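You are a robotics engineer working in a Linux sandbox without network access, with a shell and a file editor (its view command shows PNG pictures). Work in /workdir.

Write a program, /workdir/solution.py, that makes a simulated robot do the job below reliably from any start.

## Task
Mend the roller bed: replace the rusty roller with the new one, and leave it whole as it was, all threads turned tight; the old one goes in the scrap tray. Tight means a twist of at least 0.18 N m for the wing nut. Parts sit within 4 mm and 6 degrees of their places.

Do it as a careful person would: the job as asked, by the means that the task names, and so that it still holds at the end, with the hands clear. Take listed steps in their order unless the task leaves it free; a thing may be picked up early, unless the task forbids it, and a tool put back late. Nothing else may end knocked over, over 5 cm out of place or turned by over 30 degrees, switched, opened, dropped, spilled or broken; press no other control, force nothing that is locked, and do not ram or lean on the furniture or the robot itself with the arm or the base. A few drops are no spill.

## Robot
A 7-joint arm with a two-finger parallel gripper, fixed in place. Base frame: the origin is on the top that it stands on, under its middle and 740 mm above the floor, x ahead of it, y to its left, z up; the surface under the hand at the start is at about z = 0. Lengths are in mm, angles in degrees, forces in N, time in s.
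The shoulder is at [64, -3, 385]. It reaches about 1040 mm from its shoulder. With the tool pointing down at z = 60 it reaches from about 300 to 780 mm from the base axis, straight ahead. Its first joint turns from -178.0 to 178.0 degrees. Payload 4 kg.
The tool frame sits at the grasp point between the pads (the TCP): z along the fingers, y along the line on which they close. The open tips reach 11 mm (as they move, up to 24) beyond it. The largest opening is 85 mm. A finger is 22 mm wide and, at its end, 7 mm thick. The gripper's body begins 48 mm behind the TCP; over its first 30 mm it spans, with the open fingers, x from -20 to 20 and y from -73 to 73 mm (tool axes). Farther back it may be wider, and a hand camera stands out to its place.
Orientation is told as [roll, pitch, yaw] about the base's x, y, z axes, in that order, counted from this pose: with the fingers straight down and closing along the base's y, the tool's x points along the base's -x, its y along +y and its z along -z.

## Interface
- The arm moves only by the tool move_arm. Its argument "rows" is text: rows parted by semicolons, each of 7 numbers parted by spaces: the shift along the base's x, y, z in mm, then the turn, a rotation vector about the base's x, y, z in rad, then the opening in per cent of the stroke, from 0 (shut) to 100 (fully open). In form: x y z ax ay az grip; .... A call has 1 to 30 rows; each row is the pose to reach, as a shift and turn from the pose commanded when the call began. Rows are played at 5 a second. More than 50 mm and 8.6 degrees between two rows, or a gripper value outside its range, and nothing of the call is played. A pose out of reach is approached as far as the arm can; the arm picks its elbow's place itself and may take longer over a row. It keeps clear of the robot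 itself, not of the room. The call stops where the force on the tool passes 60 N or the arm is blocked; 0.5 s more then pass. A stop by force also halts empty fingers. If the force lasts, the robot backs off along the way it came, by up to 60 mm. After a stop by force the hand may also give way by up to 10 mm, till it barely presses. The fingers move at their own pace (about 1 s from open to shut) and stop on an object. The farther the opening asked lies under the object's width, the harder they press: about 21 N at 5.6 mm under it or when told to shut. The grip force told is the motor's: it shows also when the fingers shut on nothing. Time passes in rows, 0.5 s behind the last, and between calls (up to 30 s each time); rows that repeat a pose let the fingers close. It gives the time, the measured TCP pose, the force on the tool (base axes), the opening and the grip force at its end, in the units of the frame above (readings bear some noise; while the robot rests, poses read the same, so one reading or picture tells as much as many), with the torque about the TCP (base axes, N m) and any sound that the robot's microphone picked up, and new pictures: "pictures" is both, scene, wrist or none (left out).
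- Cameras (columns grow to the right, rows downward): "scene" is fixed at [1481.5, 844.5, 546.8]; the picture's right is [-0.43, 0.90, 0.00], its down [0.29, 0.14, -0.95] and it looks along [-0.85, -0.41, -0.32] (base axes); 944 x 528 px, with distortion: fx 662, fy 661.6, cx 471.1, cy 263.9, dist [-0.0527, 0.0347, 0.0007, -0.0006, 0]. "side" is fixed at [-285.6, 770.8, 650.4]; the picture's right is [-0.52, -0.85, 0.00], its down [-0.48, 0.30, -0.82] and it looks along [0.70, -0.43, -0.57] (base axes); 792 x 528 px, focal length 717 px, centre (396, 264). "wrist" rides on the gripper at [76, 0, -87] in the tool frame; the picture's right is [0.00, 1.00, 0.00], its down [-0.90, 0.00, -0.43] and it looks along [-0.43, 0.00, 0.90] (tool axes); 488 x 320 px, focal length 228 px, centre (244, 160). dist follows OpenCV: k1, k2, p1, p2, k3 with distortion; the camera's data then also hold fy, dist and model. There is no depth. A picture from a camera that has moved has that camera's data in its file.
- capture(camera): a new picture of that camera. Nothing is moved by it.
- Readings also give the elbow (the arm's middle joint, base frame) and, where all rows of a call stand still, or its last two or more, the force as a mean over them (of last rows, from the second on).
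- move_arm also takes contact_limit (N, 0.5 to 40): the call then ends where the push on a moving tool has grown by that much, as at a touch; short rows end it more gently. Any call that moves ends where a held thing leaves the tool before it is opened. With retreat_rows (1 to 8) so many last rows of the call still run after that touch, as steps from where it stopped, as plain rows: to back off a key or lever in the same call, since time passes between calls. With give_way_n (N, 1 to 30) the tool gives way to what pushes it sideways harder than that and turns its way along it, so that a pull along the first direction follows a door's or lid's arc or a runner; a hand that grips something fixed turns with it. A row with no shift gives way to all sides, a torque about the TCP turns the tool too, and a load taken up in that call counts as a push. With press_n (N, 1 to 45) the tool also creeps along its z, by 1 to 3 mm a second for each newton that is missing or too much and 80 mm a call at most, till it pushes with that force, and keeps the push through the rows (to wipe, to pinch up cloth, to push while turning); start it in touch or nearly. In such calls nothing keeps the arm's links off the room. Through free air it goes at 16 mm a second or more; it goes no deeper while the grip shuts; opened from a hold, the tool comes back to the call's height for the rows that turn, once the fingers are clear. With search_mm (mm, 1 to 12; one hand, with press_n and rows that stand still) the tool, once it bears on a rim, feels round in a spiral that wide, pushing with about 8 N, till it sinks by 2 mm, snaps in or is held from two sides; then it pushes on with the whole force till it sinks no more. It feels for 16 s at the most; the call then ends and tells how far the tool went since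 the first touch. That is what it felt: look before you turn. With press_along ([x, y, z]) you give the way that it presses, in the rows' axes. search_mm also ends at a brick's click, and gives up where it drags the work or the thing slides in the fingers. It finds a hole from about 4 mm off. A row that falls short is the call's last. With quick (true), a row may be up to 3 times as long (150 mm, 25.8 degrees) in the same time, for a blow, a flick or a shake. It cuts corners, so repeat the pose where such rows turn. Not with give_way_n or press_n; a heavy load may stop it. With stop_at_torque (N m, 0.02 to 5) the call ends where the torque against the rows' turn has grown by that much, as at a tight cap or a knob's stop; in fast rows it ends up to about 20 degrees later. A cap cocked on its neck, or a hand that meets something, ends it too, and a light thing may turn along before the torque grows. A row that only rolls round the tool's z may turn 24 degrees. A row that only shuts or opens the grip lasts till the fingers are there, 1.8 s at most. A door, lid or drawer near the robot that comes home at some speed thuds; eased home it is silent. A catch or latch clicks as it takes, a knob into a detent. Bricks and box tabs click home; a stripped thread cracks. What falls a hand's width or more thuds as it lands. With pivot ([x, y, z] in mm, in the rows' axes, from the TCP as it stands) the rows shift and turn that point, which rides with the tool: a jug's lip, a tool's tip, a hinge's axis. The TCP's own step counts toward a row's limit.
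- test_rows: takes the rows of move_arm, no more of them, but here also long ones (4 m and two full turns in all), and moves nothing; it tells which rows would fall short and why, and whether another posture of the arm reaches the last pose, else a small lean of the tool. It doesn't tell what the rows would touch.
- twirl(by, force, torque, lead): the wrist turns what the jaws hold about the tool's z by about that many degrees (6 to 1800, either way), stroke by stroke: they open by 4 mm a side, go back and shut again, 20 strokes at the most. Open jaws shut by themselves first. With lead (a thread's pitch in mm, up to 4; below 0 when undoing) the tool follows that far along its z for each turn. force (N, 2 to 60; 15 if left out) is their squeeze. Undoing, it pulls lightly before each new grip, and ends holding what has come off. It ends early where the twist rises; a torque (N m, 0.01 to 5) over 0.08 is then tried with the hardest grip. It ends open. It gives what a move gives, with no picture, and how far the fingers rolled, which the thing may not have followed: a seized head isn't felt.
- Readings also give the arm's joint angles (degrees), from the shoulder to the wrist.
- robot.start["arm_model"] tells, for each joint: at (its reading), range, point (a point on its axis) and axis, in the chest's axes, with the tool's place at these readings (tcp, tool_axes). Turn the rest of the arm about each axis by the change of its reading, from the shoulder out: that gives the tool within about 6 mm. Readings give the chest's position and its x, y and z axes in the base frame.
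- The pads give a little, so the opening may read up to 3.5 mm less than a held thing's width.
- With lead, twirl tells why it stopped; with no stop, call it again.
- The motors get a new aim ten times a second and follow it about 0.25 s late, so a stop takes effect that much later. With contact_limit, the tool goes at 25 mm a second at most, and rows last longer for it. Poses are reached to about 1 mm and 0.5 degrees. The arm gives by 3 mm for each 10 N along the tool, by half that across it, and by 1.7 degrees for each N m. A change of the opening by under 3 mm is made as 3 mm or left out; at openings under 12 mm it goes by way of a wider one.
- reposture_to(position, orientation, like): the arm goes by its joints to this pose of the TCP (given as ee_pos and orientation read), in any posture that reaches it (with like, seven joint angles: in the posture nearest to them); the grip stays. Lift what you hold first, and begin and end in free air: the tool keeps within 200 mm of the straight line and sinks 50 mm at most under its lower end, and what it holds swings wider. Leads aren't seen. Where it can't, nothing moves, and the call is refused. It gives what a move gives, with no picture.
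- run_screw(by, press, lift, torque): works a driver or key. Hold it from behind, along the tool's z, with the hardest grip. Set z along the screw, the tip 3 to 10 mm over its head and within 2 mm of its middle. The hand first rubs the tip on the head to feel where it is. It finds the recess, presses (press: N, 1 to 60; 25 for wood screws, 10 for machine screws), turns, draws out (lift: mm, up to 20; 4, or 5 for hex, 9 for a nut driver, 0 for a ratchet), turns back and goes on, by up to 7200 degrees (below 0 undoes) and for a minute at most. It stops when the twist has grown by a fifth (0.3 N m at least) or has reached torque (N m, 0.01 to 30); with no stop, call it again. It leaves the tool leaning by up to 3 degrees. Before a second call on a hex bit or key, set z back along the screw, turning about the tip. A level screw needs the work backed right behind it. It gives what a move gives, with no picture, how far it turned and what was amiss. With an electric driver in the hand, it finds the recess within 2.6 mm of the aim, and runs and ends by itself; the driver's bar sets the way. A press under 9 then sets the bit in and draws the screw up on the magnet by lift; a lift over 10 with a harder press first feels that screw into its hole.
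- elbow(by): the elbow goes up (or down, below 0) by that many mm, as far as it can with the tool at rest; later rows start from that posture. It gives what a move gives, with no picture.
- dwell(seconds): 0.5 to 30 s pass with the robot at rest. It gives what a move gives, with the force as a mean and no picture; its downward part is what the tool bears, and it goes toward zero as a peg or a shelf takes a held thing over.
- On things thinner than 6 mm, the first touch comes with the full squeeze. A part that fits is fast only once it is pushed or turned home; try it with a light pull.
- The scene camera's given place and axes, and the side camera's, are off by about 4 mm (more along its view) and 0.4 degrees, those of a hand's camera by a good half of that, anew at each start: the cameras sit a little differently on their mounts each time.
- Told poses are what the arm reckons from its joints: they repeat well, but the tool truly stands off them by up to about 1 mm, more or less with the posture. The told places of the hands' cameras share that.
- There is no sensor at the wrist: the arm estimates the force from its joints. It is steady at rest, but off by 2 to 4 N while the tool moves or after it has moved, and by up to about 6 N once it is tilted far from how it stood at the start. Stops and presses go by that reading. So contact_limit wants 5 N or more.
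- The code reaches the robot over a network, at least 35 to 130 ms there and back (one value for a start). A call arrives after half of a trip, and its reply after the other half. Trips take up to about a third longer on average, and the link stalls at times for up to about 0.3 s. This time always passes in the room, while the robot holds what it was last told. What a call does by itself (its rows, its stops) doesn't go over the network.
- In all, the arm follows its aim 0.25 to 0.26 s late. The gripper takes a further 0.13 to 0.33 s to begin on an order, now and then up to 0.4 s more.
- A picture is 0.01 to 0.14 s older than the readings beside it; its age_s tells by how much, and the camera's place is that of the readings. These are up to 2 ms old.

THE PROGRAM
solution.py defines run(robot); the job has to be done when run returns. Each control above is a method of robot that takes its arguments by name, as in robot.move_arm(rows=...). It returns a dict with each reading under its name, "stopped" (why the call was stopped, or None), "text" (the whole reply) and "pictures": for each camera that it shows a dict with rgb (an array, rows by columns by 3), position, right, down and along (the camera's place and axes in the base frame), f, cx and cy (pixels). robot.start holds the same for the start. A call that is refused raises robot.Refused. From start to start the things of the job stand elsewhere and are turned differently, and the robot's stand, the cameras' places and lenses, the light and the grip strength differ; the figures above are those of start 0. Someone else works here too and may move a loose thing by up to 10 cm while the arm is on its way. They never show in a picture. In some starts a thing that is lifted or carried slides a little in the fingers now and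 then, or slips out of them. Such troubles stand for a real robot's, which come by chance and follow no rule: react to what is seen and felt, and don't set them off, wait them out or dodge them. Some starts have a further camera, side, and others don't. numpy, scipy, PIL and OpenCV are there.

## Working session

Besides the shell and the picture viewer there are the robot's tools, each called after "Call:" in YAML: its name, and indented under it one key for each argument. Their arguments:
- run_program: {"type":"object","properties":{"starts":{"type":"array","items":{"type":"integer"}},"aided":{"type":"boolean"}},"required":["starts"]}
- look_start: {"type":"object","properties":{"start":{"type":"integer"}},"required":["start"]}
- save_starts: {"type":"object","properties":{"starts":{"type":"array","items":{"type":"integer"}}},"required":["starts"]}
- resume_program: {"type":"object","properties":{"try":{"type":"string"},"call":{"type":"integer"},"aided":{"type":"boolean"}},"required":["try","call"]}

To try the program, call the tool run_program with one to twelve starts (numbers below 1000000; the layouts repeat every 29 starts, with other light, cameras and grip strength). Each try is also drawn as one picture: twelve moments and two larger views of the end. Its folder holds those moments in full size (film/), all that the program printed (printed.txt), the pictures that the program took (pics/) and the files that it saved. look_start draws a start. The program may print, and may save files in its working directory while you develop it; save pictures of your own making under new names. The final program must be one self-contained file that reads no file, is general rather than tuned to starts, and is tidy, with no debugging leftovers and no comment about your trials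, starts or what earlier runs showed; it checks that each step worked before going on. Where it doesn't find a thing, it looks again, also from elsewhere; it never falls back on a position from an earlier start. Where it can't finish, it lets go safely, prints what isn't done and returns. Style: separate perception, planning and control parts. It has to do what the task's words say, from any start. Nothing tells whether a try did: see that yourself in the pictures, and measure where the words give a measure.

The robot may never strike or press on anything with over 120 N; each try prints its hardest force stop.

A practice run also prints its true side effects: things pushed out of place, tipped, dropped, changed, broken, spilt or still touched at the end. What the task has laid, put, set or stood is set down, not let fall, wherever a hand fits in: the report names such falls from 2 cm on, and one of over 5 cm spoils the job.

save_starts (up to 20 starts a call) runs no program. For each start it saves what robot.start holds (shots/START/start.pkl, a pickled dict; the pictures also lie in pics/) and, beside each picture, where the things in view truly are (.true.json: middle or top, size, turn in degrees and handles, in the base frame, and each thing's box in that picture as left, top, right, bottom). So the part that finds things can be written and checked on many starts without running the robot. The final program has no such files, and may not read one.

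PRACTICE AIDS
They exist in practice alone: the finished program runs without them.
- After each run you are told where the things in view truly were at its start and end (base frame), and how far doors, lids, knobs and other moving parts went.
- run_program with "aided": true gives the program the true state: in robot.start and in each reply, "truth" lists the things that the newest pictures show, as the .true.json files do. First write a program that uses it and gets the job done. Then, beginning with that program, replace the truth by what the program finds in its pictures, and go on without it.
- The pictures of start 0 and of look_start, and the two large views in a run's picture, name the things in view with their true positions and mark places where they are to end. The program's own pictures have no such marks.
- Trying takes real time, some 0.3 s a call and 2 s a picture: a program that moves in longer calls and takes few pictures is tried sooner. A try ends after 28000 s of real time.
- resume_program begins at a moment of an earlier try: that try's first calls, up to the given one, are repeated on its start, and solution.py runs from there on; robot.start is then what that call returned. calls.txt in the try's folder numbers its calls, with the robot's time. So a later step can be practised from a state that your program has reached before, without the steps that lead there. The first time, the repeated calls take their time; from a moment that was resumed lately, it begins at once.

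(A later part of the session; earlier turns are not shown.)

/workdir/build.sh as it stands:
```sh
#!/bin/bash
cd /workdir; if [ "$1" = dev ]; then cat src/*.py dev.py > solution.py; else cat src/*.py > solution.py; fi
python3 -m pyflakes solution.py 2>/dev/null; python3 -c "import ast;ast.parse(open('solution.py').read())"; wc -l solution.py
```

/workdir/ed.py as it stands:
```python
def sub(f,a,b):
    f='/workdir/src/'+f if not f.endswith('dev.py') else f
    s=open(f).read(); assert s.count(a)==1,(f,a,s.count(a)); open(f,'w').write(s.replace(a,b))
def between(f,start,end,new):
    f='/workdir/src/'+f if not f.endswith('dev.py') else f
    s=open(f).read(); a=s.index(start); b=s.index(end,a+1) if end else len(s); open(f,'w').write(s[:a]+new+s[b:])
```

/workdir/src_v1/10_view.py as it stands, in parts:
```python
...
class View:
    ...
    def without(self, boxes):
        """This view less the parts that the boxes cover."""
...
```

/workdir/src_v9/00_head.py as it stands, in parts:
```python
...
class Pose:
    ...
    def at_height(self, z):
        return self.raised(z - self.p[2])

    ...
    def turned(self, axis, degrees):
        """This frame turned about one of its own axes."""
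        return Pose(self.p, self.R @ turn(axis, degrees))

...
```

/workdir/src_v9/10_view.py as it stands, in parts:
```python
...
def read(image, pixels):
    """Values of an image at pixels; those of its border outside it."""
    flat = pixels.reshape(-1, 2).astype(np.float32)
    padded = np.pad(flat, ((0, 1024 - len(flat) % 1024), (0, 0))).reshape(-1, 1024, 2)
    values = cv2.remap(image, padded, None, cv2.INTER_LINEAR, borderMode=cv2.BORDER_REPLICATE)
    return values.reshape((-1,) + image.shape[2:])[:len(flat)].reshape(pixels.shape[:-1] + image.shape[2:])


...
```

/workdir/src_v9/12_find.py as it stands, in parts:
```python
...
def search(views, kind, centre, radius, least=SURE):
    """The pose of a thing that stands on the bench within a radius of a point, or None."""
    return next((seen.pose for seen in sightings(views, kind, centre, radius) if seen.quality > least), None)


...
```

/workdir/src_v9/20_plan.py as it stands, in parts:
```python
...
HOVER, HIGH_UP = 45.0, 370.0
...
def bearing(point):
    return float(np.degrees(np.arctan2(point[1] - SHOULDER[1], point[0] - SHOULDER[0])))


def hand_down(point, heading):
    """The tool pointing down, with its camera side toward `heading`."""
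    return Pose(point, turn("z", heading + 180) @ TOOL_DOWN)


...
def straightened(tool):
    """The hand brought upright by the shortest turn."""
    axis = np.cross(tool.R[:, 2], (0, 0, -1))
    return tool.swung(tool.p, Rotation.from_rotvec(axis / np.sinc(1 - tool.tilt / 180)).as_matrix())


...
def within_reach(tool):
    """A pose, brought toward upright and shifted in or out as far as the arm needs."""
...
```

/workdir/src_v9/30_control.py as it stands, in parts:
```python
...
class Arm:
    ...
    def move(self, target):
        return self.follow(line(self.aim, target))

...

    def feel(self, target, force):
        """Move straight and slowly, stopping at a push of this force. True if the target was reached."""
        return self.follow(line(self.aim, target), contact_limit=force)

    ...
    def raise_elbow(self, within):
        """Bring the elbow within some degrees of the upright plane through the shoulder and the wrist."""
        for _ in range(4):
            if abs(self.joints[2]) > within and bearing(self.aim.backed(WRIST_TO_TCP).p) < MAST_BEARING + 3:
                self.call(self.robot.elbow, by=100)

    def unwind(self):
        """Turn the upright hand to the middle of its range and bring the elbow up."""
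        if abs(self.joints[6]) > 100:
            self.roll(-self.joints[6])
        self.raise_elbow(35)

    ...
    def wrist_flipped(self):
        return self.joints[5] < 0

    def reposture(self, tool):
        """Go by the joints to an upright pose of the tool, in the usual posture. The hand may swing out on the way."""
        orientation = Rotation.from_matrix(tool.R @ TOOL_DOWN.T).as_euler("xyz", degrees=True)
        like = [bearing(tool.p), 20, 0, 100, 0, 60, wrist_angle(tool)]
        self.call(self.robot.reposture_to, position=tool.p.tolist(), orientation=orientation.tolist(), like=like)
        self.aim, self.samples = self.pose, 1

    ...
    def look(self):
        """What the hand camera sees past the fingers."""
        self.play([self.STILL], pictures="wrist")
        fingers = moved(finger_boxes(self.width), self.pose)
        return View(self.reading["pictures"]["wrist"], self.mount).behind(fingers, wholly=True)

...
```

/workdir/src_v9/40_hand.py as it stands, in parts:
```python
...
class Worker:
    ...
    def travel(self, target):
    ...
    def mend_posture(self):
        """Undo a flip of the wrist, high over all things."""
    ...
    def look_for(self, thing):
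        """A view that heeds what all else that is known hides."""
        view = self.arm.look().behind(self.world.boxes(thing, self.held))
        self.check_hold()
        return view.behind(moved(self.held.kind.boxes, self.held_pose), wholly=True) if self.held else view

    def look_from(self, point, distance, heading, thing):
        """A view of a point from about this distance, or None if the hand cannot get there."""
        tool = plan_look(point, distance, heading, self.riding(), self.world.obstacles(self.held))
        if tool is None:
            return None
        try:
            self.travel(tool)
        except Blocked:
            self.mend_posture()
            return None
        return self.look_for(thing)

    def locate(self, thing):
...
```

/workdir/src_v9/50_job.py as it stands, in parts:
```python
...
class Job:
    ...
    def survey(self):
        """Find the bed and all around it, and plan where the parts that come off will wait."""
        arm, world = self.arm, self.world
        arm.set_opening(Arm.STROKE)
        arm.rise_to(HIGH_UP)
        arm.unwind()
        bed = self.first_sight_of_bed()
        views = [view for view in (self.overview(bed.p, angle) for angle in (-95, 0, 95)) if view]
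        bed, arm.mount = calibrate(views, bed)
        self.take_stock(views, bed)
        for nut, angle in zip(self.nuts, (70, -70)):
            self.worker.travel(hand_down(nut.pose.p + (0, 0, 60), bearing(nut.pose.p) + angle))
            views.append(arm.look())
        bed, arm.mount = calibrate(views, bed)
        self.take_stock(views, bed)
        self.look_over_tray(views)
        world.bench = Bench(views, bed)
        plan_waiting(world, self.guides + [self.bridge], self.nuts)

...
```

```bash
cd /workdir && sed -E 's/ aim .* w / w /' runs/070_start403/all.txt | cut -c1-170; cut -c1-600 runs/070_start403/log.txt; python3 - <<'EOF'
import glob,re,numpy as np
rows=[]
for f in sorted(glob.glob('/workdir/runs/0[4-7]*_start*/all.txt')):
    L=open(f).read().split('\n'); log=open(f.replace('all.txt','log.txt')).read(); m=re.search(r'> remove wing nut #(\d+)',log); n=int(m[1]) if m else 18
    try: J=np.array([[float(x) for x in re.search(r' w \S+ \[([^\]]*)\]',l)[1].split()] for l in L[:n+1]])
    except Exception: continue
    rows.append((f.split('/')[3],J))
seen={}
for r,J in rows: seen[r.split('start')[1]]=(r,J)
print(len(seen)); a=np.array([abs(J[0,2]) for r,J in seen.values()]); print('start |j3| pct',np.percentile(a,[50,75,90,95,100]))
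for r,J in seen.values():
    if np.abs(J[:,2]).max()>60: print(r,J[0],J[:,2].astype(int))
EOF
```

```text
#0 t0.0 [462.  -34.3 397.4][180.    0.  179.9] w 85.2 [122. -45.  83.  94.  44.  92. 140.] 
#1 t1.3 [462.  -34.4 397.4][180.    0.  179.9] w 85.2 [122. -45.  83.  94.  44.  92. 140.] 
#2 t3.9 [462.9 -34.4 397.1][-179.9   -0.2   39.7] w 85.2 [133. -19. 127.  93.  16.  75.  31.] 
#3 t5.2 [462.7 -34.3 397.2][-179.9   -0.2   40. ] w 85.2 [140. -17. 137.  93.  12.  74.  36.] 
#4 t6.1 [462.7 -34.3 397.1][-179.9   -0.2   40. ] w 85.2 [140. -17. 137.  93.  12.  74.  36.] 
#5 t7.0 [462.6 -34.3 397.1][-179.9   -0.2   40. ] w 85.2 [140. -17. 137.  93.  12.  74.  36.] 
#6 t8.0 [462.7 -34.3 397.1][-179.9   -0.2   40. ] w 85.2 [140. -17. 137.  93.  12.  74.  36.] 
#7 t11.2 [425.1 295.6 370. ][-179.8    0.1   38.8] w 85.2 [175. -45.  98.  85.  45.  88. -37.] 
#8 t12.0 [425.2 295.2 369.9][-179.8    0.1   38.8] w 85.2 [175. -45.  98.  85.  45.  88. -37.] 
#9 t15.5 [411.  295.  370.6][179.7  -0.2 -54.8] w 85.2 [ 176.  -43.  100.   87.   42.   86. -131.] 
#10 t16.3 [411.  295.1 370.3][179.6  -0.1 -54.6] w 85.2 [ 176.  -43.  100.   87.   42.   86. -131.] 
#11 t19.8 [410.5 295.5 370.1][179.9   0.1  40.4] w 85.2 [175. -53.  85.  87.  53.  96. -46.] 
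#12 t20.6 [410.7 295.4 369.9][180.    0.1  40.2] w 85.2 [175. -53.  85.  87.  53.  96. -46.] 
#13 t24.0 [410.8 295.6 369.4][179.9   0.  135.1] w 85.2 [175. -53.  85.  87.  53.  96.  49.] 
#14 t24.8 [410.8 295.6 369.6][179.9   0.  134.9] w 85.2 [175. -53.  85.  87.  53.  96.  49.] 
#15 t30.2 [476.9 229.6 370.4][-179.9    0.    99.1] w 85.2 [166. -50.  91.  83.  50.  93.  29.] 
#16 t32.3 [475.5 229.  171.3][-179.9    0.    98.6] w 85.2 [167. -65. 104. 100.  67.  73.  18.] 
#17 t33.1 [475.8 229.1 171.7][-179.9    0.    98.7] w 85.2 [167. -65. 104. 100.  67.  73.  18.] 
#18 t35.5 [426.9 291.7 171.3][-179.7    0.    50.4] w 85.2 [175. -76.  90. 102.  76.  86. -46.] 
#19 t37.9 [427.2 290.9 216.4][-179.8    0.    50.5] w 85.2 [175. -72.  88. 100.  71.  89. -44.] 
#20 t38.9 [427.3 292.  261. ][-179.8   -0.1   50.5] w 85.2 [175. -68.  84.  96.  68.  93. -43.] 
> survey  #0
  SHORT #18 [426.9 291.7 171.3][-179.7    0.    50.4] t: 35.5 | ee_pos: [426.9, 291.7, 171.3] | orientation: [-0.3, 0.0, -129.6] | force: [0.5, 0.0, -1.0] | wrist_torque: [0.01, 0.01, -0.09] | gripper_width: 85.2 | grip_force: 0.1 | joint angles: [175.4, -76.0, 90.5, 101.7, 76.2, 86.5, -46.2] | elbow: [466.0, -20.9, 493.0] | out of reach, approached as far as the arm can: row 8 (row 8: joint 1 at its end (1 is at the shoulder); short by 12.0 mm and 6.0 degrees) | joints allow a turn about 
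  ! Blocked('the hand did not get through')
> back_off  #18
186
start |j3| pct [20.   47.   66.   76.75 91.  ]
042_start49 [ 58.  28.  -6.  85.   3.  67. 115.] [-6 -6 -7 83 19 19 21 21 21 39 39 39 18 18 18 -4 -4  7  5  5 39 39 43 22
 22]
040_start52 [  27.   19.   64.   96.  -17.   76. -141.] [64 64 63 32 33 33 54 54 54 32 32 32 14 14 15 10 10 55 19 19 19 19 19 24
  9  9]
042_start54 [  54.   41.   91.  101.  -41.   82. -136.] [ 91  91  93  -8  -8 -28 -28 -28  -5  -5  -5 -27 -27 -27 -48 -48 -44 -37
 -37  -3  -3  -4 -55 -58 -58]
040_start55 [-33.  31. -78.  88.  30.  86. 135.] [-78 -78 -75 -34 -34 -34 -13 -13 -13 -35 -35 -35 -58 -58 -49 -40 -40  -7
  -7  -8 -15 -15]
040_start58 [-36.  24. -71.  96.  24.  77. 140.] [-71 -71 -70 -25 -25 -25  -4  -4  -4 -25 -25 -25 -47 -47 -42 -34 -34  -1
  -2  -1 -11 -11]
042_start60 [ -44.   16.    2.   92.   -1.   72. -133.] [  2   2   2 -97 -67 -24 -24 -29 -29 -29  -7  -7  -7 -30 -30 -30 -51 -51
 -45 -41 -41  -3  -3  -4 -24 -24]
042_start62 [ 19.  21. -22.  86.   8.  74. 138.] [-22 -22 -22  82  29  29  25  25  25  46  46  46  25  25  25   2   2  11
   8   8  41  41  44   6   5   5]
042_start64 [ 45.  27.  -7.  81.   3.  72. 128.] [-7 -7 -7 63 31 31 27 27 27 51 51 51 28 28 28  6  6 16 13 13 45 45 52 39
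 39]
045_start103 [ -16.   28.   26.   82.  -13.   72. -137.] [ 26  26  26 -78 -18 -26 -26  -4  -4 -25 -25 -49 -49 -41 -37 -37   1   1
   2 -12 -12]
047_start110 [  10.   33.   45.   88.  -24.   70. -141.] [ 45  45  46 -71 -14  -8  -8   9   9  -7  -7 -23 -23 -24 -18  -8  -8  38
  20  20  20  20  20  25  11  11]
045_start111 [ 41.  30.  -9.  80.   5.  70. 129.] [ -9  -9 -10  63  24  40  40  63  63  40  40  17  17  27  21  21  53  53
  58  41   6   6]
045_start112 [127. -44.  81. 100.  44.  89. 130.] [ 81  81 119 129 158 157 157  96  25  25  46  46  23  23   3   3  10   8
   8  40  40  44   6   4   4]
046_start114 [-47.  35. -80.  96.  35.  79. 141.] [-80 -80  30  18  18  40  40  18  18  -4  -4   4   5   5  37  37  40  32
  32]
046_start115 [ 24.  27. -17.  75.   8.  79. 140.] [-17 -17  81  18  15  15  37  36  14  14  -8  -8   1   1   1  34  34  36
   2]
046_start116 [-21.  36. -55.  80.  30.  79. 146.] [-55 -55 -55  64  26  19  19  41  41  18  18  -3  -3   5   5   5  37  37
  40]
047_start118 [ -18.   27.   28.   76.  -13.   80. -134.] [ 28  28 -76 -15 -22 -22   2   2 -22 -22 -43 -43 -37 -33 -33   5   5   7
 -13 -13]
047_start119 [ 16.  29. -24.  80.  12.  73. 140.] [-24 -24 -24  82  36  24  20  20  41  41  20  20  -3  -2   7   6   6  38
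  38  43  30  30]
047_start122 [ 34.  34.  -9.  74.   5.  73. 137.] [ -9  -9 -10  71  31  23  23  46  46  24  24   4   4  12  11  11  43  43
  48  36  36]
047_start123 [   4.   33.   43.   86.  -23.   70. -137.] [ 43  43  44 -63 -20 -26 -26  -3  -3 -26 -26 -48 -48 -40 -37 -37   0   0
   1 -17 -17]
047_start125 [  26.   26.   50.   84.  -20.   79. -155.] [ 50  50 -70 -30 -31 -31  -9  -9 -30 -30 -55 -55 -44 -37 -37  -5  -6  -7
 -25 -25]
047_start126 [  47.   39.   84.   93.  -39.   84. -140.] [ 84  84  84 -30 -31 -31 -12 -12 -30 -30 -49 -49 -41 -41 -41 -10 -10 -11
 -29 -29]
049_start128 [  12.   12.   45.   96.   -8.   76. -146.] [ 45  45 -64 -32 -39 -39 -16 -16 -39 -39 -61 -61 -54 -45 -45 -13 -13 -16
 -26 -26]
048_start129 [ -40.   12.    8.   97.   -2.   71. -131.] [  8   8 -90   1   7   7  29  29   9   9 -10 -10  -9  -8  -8  34  34  39
   4   4]
049_start132 [  -5.   13.   29.   93.   -6.   76. -144.] [ 29  29 -73   2  -7  -7  15  15  -6  -6 -27 -27 -21 -20 -20  20  20  24
  11  11]
048_start133 [-30.  26. -70.  88.  25.  83. 139.] [-70 -70  30  17  17  38  38  16  16  -4  -4   3   2   2  34  33  38  13
  13]
048_start134 [ -45.   19.    4.   99.   -1.   62. -131.] [  4   4   4 -95 -62 -24 -32 -32  -9  -9 -32 -32 -55 -55 -47 -42 -42  -6
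  -6  -7 -22 -22]
052_start137 [  -3.   29.   35.   82.  -17.   75. -141.] [ 35  35  35 -80 -28 -34 -34 -11 -11 -34 -34 -55 -55 -49 -44 -44  -8  -8
  -8 -26 -26]
051_start138 [ -24.   28.   20.   80.  -10.   74. -136.] [ 20  20  20 -83 -26 -35 -35 -12 -12 -35 -35 -58 -58 -49 -46 -46  -8  -8
 -10 -27 -27]
052_start139 [ -50.   16.    3.   88.   -1.   76. -127.] [  3   3 -71 -35 -10 -15 -15   1   1 -13 -13 -31 -31 -32 -23 -16 -16 -16
 -16 -16  29  21  22  22  22  22  27  11  11]
052_start141 [ 37.  19.  -8.  82.   3.  79. 135.] [-8 -8 81 16 17 17 39 39 17 17 -5 -5  4  3  3 36 35 39 -2 -3 -3]
052_start143 [ 32.  28. -12.  86.   6.  66. 135.] [-12 -12 -12  88  31  26  26  49  49  27  27   4   4  14  11  11  43  43
  48  39  39]
053_start144 [  43.   38.   86.   94.  -38.   85. -134.] [ 86  86 -16 -37 -37 -15 -15 -36 -36 -59 -59 -56 -46 -46 -13 -13 -13 -22
 -22]
053_start146 [ 57.  30.   3.  80.  -2.  70. 126.] [ 3  3  2 73 29 27 27 48 48 27 27  4  4 14 11 11 43 43 47 37 22 22]
053_start147 [  15.   19.   52.   88.  -15.   80. -142.] [ 52  52 -62 -16 -20 -20   2   2 -20 -20 -42 -42 -35 -32 -32   6   6   8
 -12 -12]
054_start152 [  4.  30. -33.  80.  16.  74. 142.] [-33 -33 -33  84  26  37  37  59  59  37  37  14  14  18  16  16  54  54
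  62  35  35]
054_start154 [-20.  36. -56.  80.  30.  79. 144.] [-56 -56 -56  63  22  33  33  55  55  33  33  11  11   8   8  18  15  15
  47  47  58  17  17  29  26  26]
054_start155 [-41.  38. -68.  94.  37.  74. 146.] [-68 -68 -70  47  36  12  21  21  38  38  20  20   2   2   6   4   4  39
  39  43  33  33]
054_start156 [ -3.  34. -41.  83.  22.  72. 140.] [-41 -41 -42  76  35  24  17  17  38  38  15  15  -7  -7   4   3   3  36
  35  40  28  28]
054_start157 [   8.   15.   35.   93.   -9.   75. -152.] [ 35  35 -80 -45 -30 -37 -37 -14 -14 -37 -37 -60 -60 -52 -43 -43 -12 -12
 -12 -23 -23]
054_start158 [   7.   24.   43.   90.  -17.   73. -142.] [ 43  43  43 -73 -32 -19 -19   1   1 -18 -18 -42 -42 -38 -30 -30  12  12
  14 -16 -16]
054_start159 [ 38.  29.  -9.  86.   5.  65. 133.] [ -9  -9 -10  86  13   7   7  28  28   6   6 -14 -14  -5  -4  -4  31  31
  34  11  11]
054_start160 [ 21.  17. -20.  85.   6.  79. 138.] [-20 -20  84  43  21   9   9  25  25   6   6 -11 -11   0   0   0  33  33
  39  29  29]
055_start163 [ -11.   30.   28.   86.  -15.   68. -139.] [ 28  28  29 -77 -27 -31 -31  -9  -9 -32 -32 -54 -54 -46 -43 -43  -5  -5
  -7 -22 -22]
055_start165 [ 49.  26.  -7.  88.   3.  66. 124.] [-7 -7 -7 64 15 13 13 34 34 12 12 -9 -9  2  1  1 35 35 38 18 18]
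055_start166 [ -51.   19.    6.   95.   -2.   66. -123.] [  6   6   6 -68 -36 -21 -32 -32 -10 -10 -33 -33 -56 -56 -47 -44 -44  -6
  -7  -8 -25 -25]
055_start167 [ 32.  28.  -9.  78.   4.  75. 139.] [-9 -9 84 27 38 38 60 60 38 38 15 15 19 17 17 55 55 63 62 62]
055_start168 [ -69.   20.    4.   90.   -2.   70. -107.] [  4   4   4 -82 -33 -45 -45 -22 -22 -45 -44 -69 -69 -63 -49 -12 -12  33
  29  19  19  19  19  24   6   5]
055_start169 [  12.   29.   45.   91.  -22.   69. -143.] [ 45  45  46 -71 -29 -37 -37 -14 -14 -37 -37 -61 -61 -51 -44 -44 -12 -12
 -13 -23 -23]
055_start170 [ 54.  25.  -7.  88.   3.  67. 118.] [-7 -7 -8 83 29 34 34 56 56 33 33 12 12 21 18 17 48 48 51  4  2  2]
055_start171 [  2.  21. -34. 103.  13.  60. 139.] [-34 -34 -35  67  46  18  14  14  34  34  14  14  -6  -6   3   3   3  36
  36  42  26  26]
055_start172 [ -4.  30. -42.  73.  20.  84. 144.] [-42 -42  71  18   7   7  29  29   7   7 -14 -14  -6  -5  -5  29  29  33
  25  25]
055_start173 [  1.  20. -38.  96.  13.  69. 139.] [-38 -38 -38  64  39  39  39  39  31  31  53  53  31  31  10  10  17  15
  15  46  46  49   5   5]
055_start174 [-42.  39. -69.  97.  38.  72. 144.] [-69 -69 -72  44  29  18  18  41  41  18  18  -4  -4   5   4   4  37  37
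  38   1   1]
056_start176 [ -46.   17.    3.   93.   -1.   71. -131.] [  3   3 -93 -55 -34 -39 -39 -17 -17 -39 -39 -60 -60 -52 -48 -48 -12 -12
 -15 -36 -36]
056_start178 [-34.  39. -68.  78.  36.  86. 148.] [-68 -68  51  25  16  15  37  37  15  15  -7  -6   0   0   0  34  33  36
  -2  -4  -4]
056_start179 [ 44.  21.  -7.  91.   3.  68. 129.] [-7 -7 -8 94 47 34 29 29 54 53 30 30  7  7 17 14 14 46 46 51 37 37]
056_start181 [-20.  21. -46.  96.  16.  69. 150.] [-46 -46 -46  70  21  29  29  51  51  28  28   6   6   9   8   8  48  48
  56  48  48]
056_start183 [ -49.   12.    6.   98.   -1.   70. -125.] [  6   6 -74 -35 -35 -35 -35 -44 -44 -22 -22 -44 -44 -67 -67 -59 -59 -60
 -52 -52 -22 -22 -26 -54 -54 -43 -15 -13 -13]
056_start185 [ 61.  31.   4.  80.  -2.  70. 123.] [ 4  4  4 70 14 15 15 37 37 14 14 -8 -7  1  2  2 35 35 37 27 27]
056_start186 [ 30.  27. -12.  75.   6.  79. 138.] [-12 -12  78  22  30  30  54  54  30  30  10  10  18  15  15  47  47  53
  38  38]
059_start187 [ -40.   24.   24.   80.  -10.   79. -116.] [ 24  24 -66 -18 -18 -18   3   3 -16 -16 -40 -40 -37 -29 -29  13  13  16
 -14 -14]
057_start189 [-32.  27. -71.  88.  26.  84. 140.] [-71 -71  30  13  13  31  31  12  12  -5  -5   6   4   4  38  38  45  33
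  33]
058_start192 [ 27.  28. -15.  77.   7.  76. 138.] [-15 -15  82   5  20  20  43  43  21  21  -2  -2   2   2   2  42  42  47
  44  44]
057_start196 [-25.  35. -54.  85.  29.  75. 149.] [-54 -54 -54  65  29  36  36  58  58  36  36  13  13  16  14  14  53  53
  61  60  60]
058_start197 [-29.  36. -58.  91.  32.  71. 146.] [-58 -58 -60  59  40  29  51  51  77  77  51  51  31  31  30  23  12  12
  12  12  12  54  20  20  20  20  20  25  10  10]
059_start198 [ -2.  15. -39.  95.  10.  74. 141.] [-39 -39  68  60  44  44  44  52  52  75  75  51  51  28  28  37  31  31
  60  59  65  49  15  15]
060_start200 [-35.  39. -59.  84.  34.  76. 154.] [-59 -59 -60  61   8  -4  -4  15  15  -4  -3 -25 -25 -15 -11 -11  22  22
  26  13  13]
059_start201 [ 30.  27. -11.  74.   5.  80. 139.] [-11 -11  76  32  26  26  49  49  25  25   4   4  12  11  11  43  43  48
  37  37]
059_start202 [  26.   24.   46.   95.  -18.   69. -157.] [ 46  46  46 -73 -15 -30 -30  -8  -8 -30 -30 -52 -52 -48 -40 -40  -7  -7
  -7 -13 -13]
060_start205 [  21.   21.   52.   90.  -17.   77. -148.] [ 52  52 -65 -35 -16 -18 -18   4   4 -18 -18 -40 -40 -34 -30 -30  10  10
  10  -8  -8]
061_start206 [ 77.  29.   4.  79.  -2.  72. 108.] [ 4  4  4 58 32 38 38 63 63 39 39 17 17 27 21 21 52 51 58 42 42]
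060_start207 [-37.  44. -73.  91.  43.  77. 139.] [-73 -73 -75  41  30  21  21  44  44  22  22  -1  -1   8   6   6  39  39
  42  -8  -9  -9]
060_start210 [ -44.   18.    6.   98.   -2.   64. -129.] [  6   6   6 -93 -52 -18 -30 -30  -7  -7 -28 -28 -52 -52 -44 -40 -40  -3
  -3  -3 -23 -23]
060_start211 [ -3.  18. -36.  91.  11.  75. 145.] [-36 -36  72  22   4   4  18  18   3   3  -9  -9   0   1   1  35  12  12
   7   5   5]
061_start212 [  25.   24.   52.   83.  -19.   82. -153.] [ 52  52 -67 -29 -32 -31  -9  -9 -32 -32 -54 -54 -48 -48 -47 -39 -39  -6
  -6  -8 -39 -39 -28 -25 -25]
061_start213 [-16.  16. -47. 102.  12.  68. 146.] [-47 -47 -47  60  43  43  43  43  45  45  62  62  44  44  26  26  26  28
  28  58  58  62  63  63]
066_start214 [ 35.  27.  -8.  76.   4.  76. 137.] [-8 -8 77 27 23 23 44 44 20 20  0  0  8  8  8 40 39 45 10 11 11 11 39 43
 42  5 -9 -9 13 28 28  7  6  6]
061_start215 [ -6.  28. -43.  92.  20.  69. 139.] [-43 -43 -44  62  25  32  32  56  56  32  32   9   9  20  16  16  48  48
  53  37  37]
062_start219 [  28.   31.   48.   84.  -24.   75. -158.] [ 48  48  49 -72 -19 -21 -21   3   2 -20 -20 -42 -42 -35 -32 -32   8   8
   8  -4  -4]
064_start221 [-37.  25. -64.  91.  22.  79. 150.] [-64 -64  50  32  39  39  61  61  39  39  17  17  19  18  18  54  54  61
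  72  73]
062_start225 [ -30.   27.   14.   76.   -6.   78. -135.] [ 14  14 -81 -27 -36 -36 -13 -13 -36 -36 -58 -58 -50 -47 -46  -9  -9 -11
 -28 -28]
062_start226 [  20.   34.   51.   87.  -27.   73. -145.] [ 51  51  52 -66  -7   1   1  19  18   1   1 -15 -15 -15 -13 -13 -13 -13
 -13 -13  32  27  18  18  18  18  22   5   4]
063_start251 [ 22.  23. -17.  80.   7.  78. 141.] [-17 -17  66  40  28  14  14  33  33  13  13  -6  -6   0   1   1  32  32
  32 -24 -24]
063_start269 [-15.  21. -47. 102.  16.  65. 143.] [-47 -47 -48  64  56  42  42  42  21  21  28  28  12  12   2   2  11   8
   8  42   7   8   9   7   7]
063_start280 [ 50.  20.  -6.  93.   2.  67. 124.] [ -6  -6  -6  68  42  28  17  17  37  37  17  17  -2  -2   4   4   4  34
  34  36 -12 -12]
064_start228 [ 38.  30. -11.  82.   6.  68. 130.] [-11 -11 -12  80  25  28  28  48  48  27  28   5   5  15  12  12  43  42
  46   8   6   6]
064_start250 [   4.   27.   41.   86.  -18.   73. -141.] [ 41  41  41 -75 -30 -33 -33 -10 -10 -32 -32 -55 -55 -47 -43 -43  -6  -6
  -8 -22 -22]
064_start279 [   2.   30.   40.   84.  -20.   73. -140.] [ 40  40  40 -77 -22 -27 -27  -5  -5 -26 -26 -48 -48 -42 -38 -38   0   0
  -1 -14 -14]
065_start233 [-34.  30. -76.  88.  29.  85. 137.] [-76 -76  25  11  11  34  34  12  12 -10 -10   0   0   0  33  32  35  26
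  25]
065_start234 [ -2.  17. -36.  90.  10.  76. 145.] [-36 -36  72  16  29  28  51  50  29  29   5   5  10   9   9  47  47  54
  49  49]
065_start239 [124. -50.  77.  95.  48.  97. 134.] [ 77  77 118 156 156 156 156 141 141 143 143 120 120  98  98 106 113 112
 143 143 136 111 111]
065_start241 [ 20.  30. -22.  81.  12.  72. 137.] [-22 -22 -23  82  14  28  28  52  52  29  29   7   7   4   4  15  12  12
  45  45  54  13  13  26  23  23]
066_start242 [  -4.   23.   32.   91.  -13.   69. -142.] [ 32  32  32 -83 -27 -28 -28  -9  -9 -29 -29 -46 -46 -38 -38 -38  -7  -7
  -7 -26 -26]
066_start243 [-42.  23. -68.  93.  21.  79. 152.] [-68 -68  43  43  43  43  43  27  27  50  50  28  28   5   5  15  13  13
  44  44  48  37  18  18]
066_start244 [  18.   27.   45.   88.  -19.   73. -151.] [ 45  45  45 -74 -16 -25 -25  -2  -2 -24 -24 -47 -47 -39 -32 -32   2   2
   1 -10  -9]
066_start245 [  -7.   30.   32.   85.  -16.   69. -140.] [ 32  32  32 -83 -27 -16 -16   3   3 -16 -16 -39 -39 -38 -30 -30  14  14
  15 -16 -16]
066_start246 [ -6.  39. -46.  69.  27.  82. 143.] [-46 -46  72   8  -3  -3  17  17  -3  -3 -25 -25 -16 -11 -11  22  22  25
   4   3]
066_start248 [ 39.  25.  -9.  89.   4.  66. 131.] [-9 -9 -9 93 49 15 30 30 52 52 31 31  9  9 12 10 10 49 49 57 61 61]
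066_start252 [  8.  27. -32.  93.  15.  64. 136.] [-32 -32 -33  73  21  11  11  31  31  10  10 -10 -10   1   0   0  34  34
  37  16  16]
067_start253 [ -52.   17.    4.   91.   -1.   72. -124.] [  4   4 -70 -39 -23 -34 -34 -11 -11 -35 -35 -57 -57 -49 -44 -44  -8  -8
 -10 -26 -26]
067_start254 [ -10.   28.   32.   80.  -15.   76. -138.] [ 32  32 -74 -27 -36 -36 -12 -12 -34 -34 -57 -57 -49 -45 -45  -8  -8 -10
 -27 -27]
067_start255 [ -25.   27.   20.   76.   -9.   78. -135.] [ 20  20 -80 -18 -19 -19  -2  -2 -19 -19 -38 -38 -36 -27 -23 -14 -14 -14
 -14  31  23   9   9  10  -5  -5]
067_start256 [-32.  40. -59.  85.  35.  74. 150.] [-59 -59 -60  60  34  39  39  62  62  38  37  16  16  26  20  20  52  52
  58  40  24  24]
067_start258 [ 26.  28. -15.  78.   7.  75. 139.] [-15 -15  86  17  15  15  36  36  15  15  -5  -5   4   4   4  37  37  42
  28  28]
067_start259 [128. -43.  82.  99.  42.  89. 130.] [ 82  82 120 131 162 162 162  90  21  21  40  40  17  17  -3  -3   5   5
   5  38  38  42  32  32]
067_start260 [ 21.  25. -18.  77.   7.  79. 141.] [-18 -18  61  32  27  26  48  48  26  26   3   4  13  10  10  42  42  46
  12  12]
067_start261 [ 43.  26.   1.  71.  -0.  83. 138.] [ 1  1 70 21 19 19 41 41 18 18 -4 -4  5  4  4 37 37 38  6  6]
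068_start262 [-30.  26. -64.  92.  23.  77. 143.] [-64 -64  49  30  16  16  39  39  16  16  -6  -6   2   3   3  36  36  38
  29  28]
067_start263 [ -33.   26.   16.   72.   -7.   83. -131.] [ 16  16 -68 -31 -38 -38 -14 -14 -37 -37 -59 -59 -52 -47 -47 -12 -12 -14
 -33 -33]
068_start267 [ 40.  20.  -2.  79.   1.  81. 138.] [-2 -2 76 22 14 14 35 35 13 13 -6 -6  3  3  3 36 36 42 30 30]
068_start268 [128. -45.  81.  95.  45.  93. 132.] [ 81  81 119 125 141 141 141 141 141 142 142 118 118  98  98 106 112 112
 142 142 135 109 110]
068_start270 [  1.  29. -38.  88.  18.  70. 138.] [-38 -38 -39  68  31  44  44  67  67  44  44  20  20  30  26  26  56  55
  62  35  18  18]
068_start271 [-27.  33. -64.  80.  29.  85. 144.] [-64 -64  53  20  28  28  45  45  26  26   9   9  12  11  11  45  45  49
  40  40]
068_start273 [  -6.   29.   32.   83.  -16.   72. -140.] [ 32  32  32 -83 -27 -39 -39 -16 -16 -39 -39 -62 -62 -54 -45 -45 -13 -13
 -14 -24 -24]
068_start274 [ -19.   27.   28.   74.  -12.   82. -134.] [ 28  28 -77 -15  -7  -7  13  13  -8  -7 -29 -29  -6  -6 -14 -14 -45 -45
 -45 -51 -41 -41   1   1   1 -26 -26]
068_start277 [-13.  36. -51.  82.  28.  75. 141.] [-51 -51 -51  66   7  18  18  39  39  17  17  -6  -6  -2   0   0  40  39
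  45  40  40]
070_start403 [122. -45.  83.  94.  44.  92. 140.] [ 83  83 127 137 137 137 137  98  98 100 100  85  85  85  85  91 104 104
  90]
```

```bash
cd /workdir; python3 - <<'EOF'
import glob,re,numpy as np
out=[]
for f in sorted(glob.glob('/workdir/runs/0[5-7]*_start*/all.txt')):
    J=[]
    for l in open(f):
        m=re.search(r' w \S+ \[([^\]]*)\]',l)
        if m: J.append([float(x) for x in m[1].split()])
    J=np.array(J)
    if len(J)>30:
        a=np.abs(J[8:,2]); k=a.argmax()+8
        if a.max()>92: out.append('%s #%d %s n>100:%d'%(f.split('/')[3],k,J[k].astype(int).tolist(),(a>100).sum()))
print(len(out)); print('\n'.join(out[-25:]))
EOF
grep -n "wrist_flipped\|unwind\|mend_posture\|reposture" src/*.py
```

```text
10
050_start135 #434 [124, 69, 101, 85, 111, -101, -175] n>100:1
050_start137 #366 [-40, 89, -108, 78, -87, -108, 175] n>100:1
050_start138 #381 [-34, 84, -112, 60, -85, -112, 176] n>100:1
051_start137 #365 [-33, 82, -113, 58, -85, -114, 175] n>100:1
051_start138 #332 [-33, 80, -109, 51, -86, -111, 176] n>100:2
051_start140 #296 [109, 77, 117, 112, 113, -109, -176] n>100:1
053_start144 #516 [16, 79, -106, 55, -90, -109, 175] n>100:1
056_start181 #549 [-35, 80, -107, 57, -90, -110, 176] n>100:1
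065_start239 #393 [147, -35, 174, 109, 6, 36, -22] n>100:395
068_start268 #484 [154, -43, 175, 138, 94, 4, -147] n>100:379
src/30_control.py:98:    def unwind(self):
src/30_control.py:105:    def wrist_flipped(self):
src/30_control.py:108:    def reposture(self, tool):
src/30_control.py:112:        self.call(self.robot.reposture_to, position=tool.p.tolist(), orientation=orientation.tolist(), like=like)
src/40_hand.py:56:    def mend_posture(self):
src/40_hand.py:59:        if arm.wrist_flipped:
src/40_hand.py:62:        if arm.wrist_flipped:
src/40_hand.py:64:            arm.reposture(arm.pose)
src/40_hand.py:94:            self.mend_posture()
src/50_job.py:28:                arm.reposture(tool)
src/50_job.py:72:        arm.unwind()
src/50_job.py:125:                worker.mend_posture()
```

```bash
cd /workdir && cat > e14.py <<'EOF'
from ed import *
sub('30_control.py','''    def wrist_flipped(self):
        return self.joints[5] < 0
''','''    def flipped(self):
        """Whether the wrist or the shoulder stands the other way round, so that a joint soon meets its end."""
        return self.joints[5] < 0 or abs(self.joints[2]) > 105
''')
between('40_hand.py','    def mend_posture(self):','    def feel(self, target, force):','''    def mend_posture(self):
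        """Undo a flip of the arm, high over all things."""
        arm = self.arm
        if arm.flipped:
            arm.move(arm.aim.turned("z", arm.joints[6] - np.clip(arm.joints[6], -145, 145)))
            self.travel(within_reach(straightened(arm.aim).at_height(HIGH_UP)))
        if arm.flipped:
            arm.raise_elbow(35)
            arm.reposture(arm.pose)

    def reaches(self, target):
        """Travel to a pose that the job can do without. False if the hand does not get there."""
        try:
            self.travel(target)
        except Blocked:
            with contextlib.suppress(Blocked):
                self.mend_posture()
            return False
        return True

''')
sub('40_hand.py','''        if tool is None:
            return None
        try:
            self.travel(tool)
        except Blocked:
            self.mend_posture()
            return None
        return self.look_for(thing)
''','''        return self.look_for(thing) if tool and self.reaches(tool) else None
''')
sub('50_job.py','''        arm.unwind()
''','''        with contextlib.suppress(Blocked):
            arm.unwind()
            self.worker.mend_posture()
''')
sub('50_job.py','''            self.worker.travel(hand_down(nut.pose.p + (0, 0, 60), bearing(nut.pose.p) + angle))
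            views.append(arm.look())
''','''            if self.worker.reaches(hand_down(nut.pose.p + (0, 0, 60), bearing(nut.pose.p) + angle)):
                views.append(arm.look())
''')
EOF
PYTHONPATH=. python3 e14.py; grep -n "flipped" dev*.py | head -3; cat dev_survey.py | head -20; sed -n 46,100p dev.py | cut -c1-170 | tail -22
```

```text
import pickle
def run(robot):
    arm=Arm(robot); arm.opening=85
    bed=spot_bed([View(p) for p in robot.start['pictures'].values()])[0]
    data=[]
    def look(t,tag):
        ok=arm.go(t,45); o=robot.capture(camera='wrist')
        data.append(dict(tag=tag,pic=o['pictures']['wrist'],reading={k:v for k,v in arm.reading.items() if k not in('pictures',)},truth=o['truth']))

    hs=sorted([bed.yaw+90,bed.yaw-90],key=lambda h:abs(wrist_angle(hand_down(bed.p,h))-wrist_angle(arm.pose)))
    mid=min([bed.yaw,bed.yaw+180],key=lambda h:abs(wrist_angle(hand_down(bed.p,h))))
    d=lambda h:turn('z',h)[:,0]
    look(hand_down(bed((0,0,370)),hs[0]),'high')
    look(hand_down(bed((0,0,370)),mid),'high')
    look(hand_down(bed((0,0,370)),hs[1]),'high')
    look(hand_down(bed((0,0,250))+20*d(hs[1]),hs[1]),'mid')
    look(hand_down(bed((0,0,250))+30*d(mid),mid),'mid')
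    look(hand_down(bed((0,0,250))+20*d(hs[0]),hs[0]),'mid')
    look(hand_down(bed((0,95,170)),mid),'nut')
    look(hand_down(bed((0,-95,170)),mid),'nut')
for _n in ('take', 'park', 'let_go', 'lift', 'stand_up', 'back_off', 'get_free'): _wrap(Worker, _n)
_unflip = Arm.reposture
def _unflip2(self, t):
    _S['ev'].append('REPOSTURE #%d' % (_S['n'] - 1)); _unflip(self, t)
Arm.reposture = _unflip2
_wrap(Worker, 'insert', lambda s, r, *a: r)
_wrap(Worker, 'locate', lambda s, r, t: '%s %s %s' % ('TOPPLED' if t.kind.upright else '', _p(t.pose), _true(t.kind, t.pose)))
for _n in ('undo', 'put_on', 'tighten', 'felt_on_stud', 'reach', 'bring'): _wrap(NutTurner, _n, lambda s, r: r)
for _n in ('remove', 'scrap', 'fit', 'fasten', 'lay_in_tray'): _wrap(Job, _n)
_wrap(Job, 'survey', lambda s, r: '%s mount %s\n' % (_p(s.world.bed), s.arm.mount) + '\n'.join('    %s %s -> %s' % (t.kind.name, _p(t.pose), _p(t.parking)) for t in s.wor
_ch = Worker.check_hold
def _ch2(self):
    try: _ch(self)
    except Lost as e:
        _S['ev'].append('DROP %s #%d z%.0f' % (str(e)[4:16], _S['n'] - 1, self.arm.pose.p[2])); raise
Worker.check_hold = _ch2
def run(robot):
    _S['job'] = Job(robot)
    try: _S['job'].run()
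    except Exception: print(_tb.format_exc()[-700:])
    print('; '.join(_S['ev']), 'calls', _S['n'], 't', _S['job'].arm.reading['t'])
    _pickle.dump(_S['looks'], open('looks.pkl', 'wb'))
```

```bash
cd /workdir && ls && wc -l src/*.py && ./build.sh dev && python3 -c "import ast;ast.parse(open('solution.py').read())" && diff -r src_v9 src
```

```text
all.txt
b1.py
b2.py
base.py
bench.py
build.sh
dev.py
dev_back.py
dev_break.py
dev_data.py
dev_drop.py
dev_flip.py
dev_front.py
dev_survey.py
dev_topple.py
dev_toss.py
drop.sh
e1.py
e10.py
e11.py
e12.py
e13.py
e14.py
e2.py
e3.py
e4.py
e5.py
e6.py
e7.py
e8.py
e9.py
ed.py
flip.sh
lib.py
log.txt
logs.py
mont.py
pics
runs
shots
solution.py
src
src_v1
src_v2
src_v3
src_v4
src_v5
src_v6
src_v7
src_v8
src_v9
start0
t1.py
t10.py
t11.py
t12.py
t13.py
t14.py
t15.py
t16.py
t17.py
t18.py
t19.py
t2.py
t20.py
t21.py
t22.py
t23.py
t24.py
t25.py
t26.py
t27.py
t28.py
t29.py
t3.py
t30.py
t31.py
t32.py
t33.py
t34.py
t35.py
t36.py
t37.py
t38.py
t39.py
t4.py
t40.py
t41.py
t42.py
t43.py
t43b.py
t44.py
t45.py
t46.py
t47.py
t48.py
t49.py
t5.py
t50.py
t51.py
t52.py
t53.py
t54.py
t55.py
t56.py
t57.py
t58.py
t59.py
t6.py
t60.py
t61.py
t62.py
t63.py
t64.py
t65.py
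t66.py
t67.py
t68.py
t69.py
t7.py
t70.py
t71.py
t72.py
t73.py
t8.py
t80.py
t81.py
t82.py
t83.py
t9.py
topple.sh
toss.sh
unused.py
util.py
v
worlds.py
wp.py
   192 src/00_head.py
   306 src/05_shapes.py
   115 src/10_view.py
   115 src/11_fit.py
   223 src/12_find.py
   622 src/20_plan.py
   139 src/30_control.py
   335 src/40_hand.py
   162 src/45_nuts.py
   245 src/50_job.py
  2454 total
2545 solution.py
diff -r src_v9/30_control.py src/30_control.py
105,106c105,107
<     def wrist_flipped(self):
<         return self.joints[5] < 0
---
>     def flipped(self):
>         """Whether the wrist or the shoulder stands the other way round, so that a joint soon meets its end."""
>         return self.joints[5] < 0 or abs(self.joints[2]) > 105
diff -r src_v9/40_hand.py src/40_hand.py
57c57
<         """Undo a flip of the wrist, high over all things."""
---
>         """Undo a flip of the arm, high over all things."""
59c59
<         if arm.wrist_flipped:
---
>         if arm.flipped:
62c62
<         if arm.wrist_flipped:
---
>         if arm.flipped:
65a66,75
>     def reaches(self, target):
>         """Travel to a pose that the job can do without. False if the hand does not get there."""
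>         try:
>             self.travel(target)
>         except Blocked:
>             with contextlib.suppress(Blocked):
>                 self.mend_posture()
>             return False
>         return True
> 
89,96c99
<         if tool is None:
<             return None
<         try:
<             self.travel(tool)
<         except Blocked:
<             self.mend_posture()
<             return None
<         return self.look_for(thing)
---
>         return self.look_for(thing) if tool and self.reaches(tool) else None
diff -r src_v9/50_job.py src/50_job.py
72c72,74
<         arm.unwind()
---
>         with contextlib.suppress(Blocked):
>             arm.unwind()
>             self.worker.mend_posture()
78,79c80,81
<             self.worker.travel(hand_down(nut.pose.p + (0, 0, 60), bearing(nut.pose.p) + angle))
<             views.append(arm.look())
---
>             if self.worker.reaches(hand_down(nut.pose.p + (0, 0, 60), bearing(nut.pose.p) + angle)):
>                 views.append(arm.look())
```

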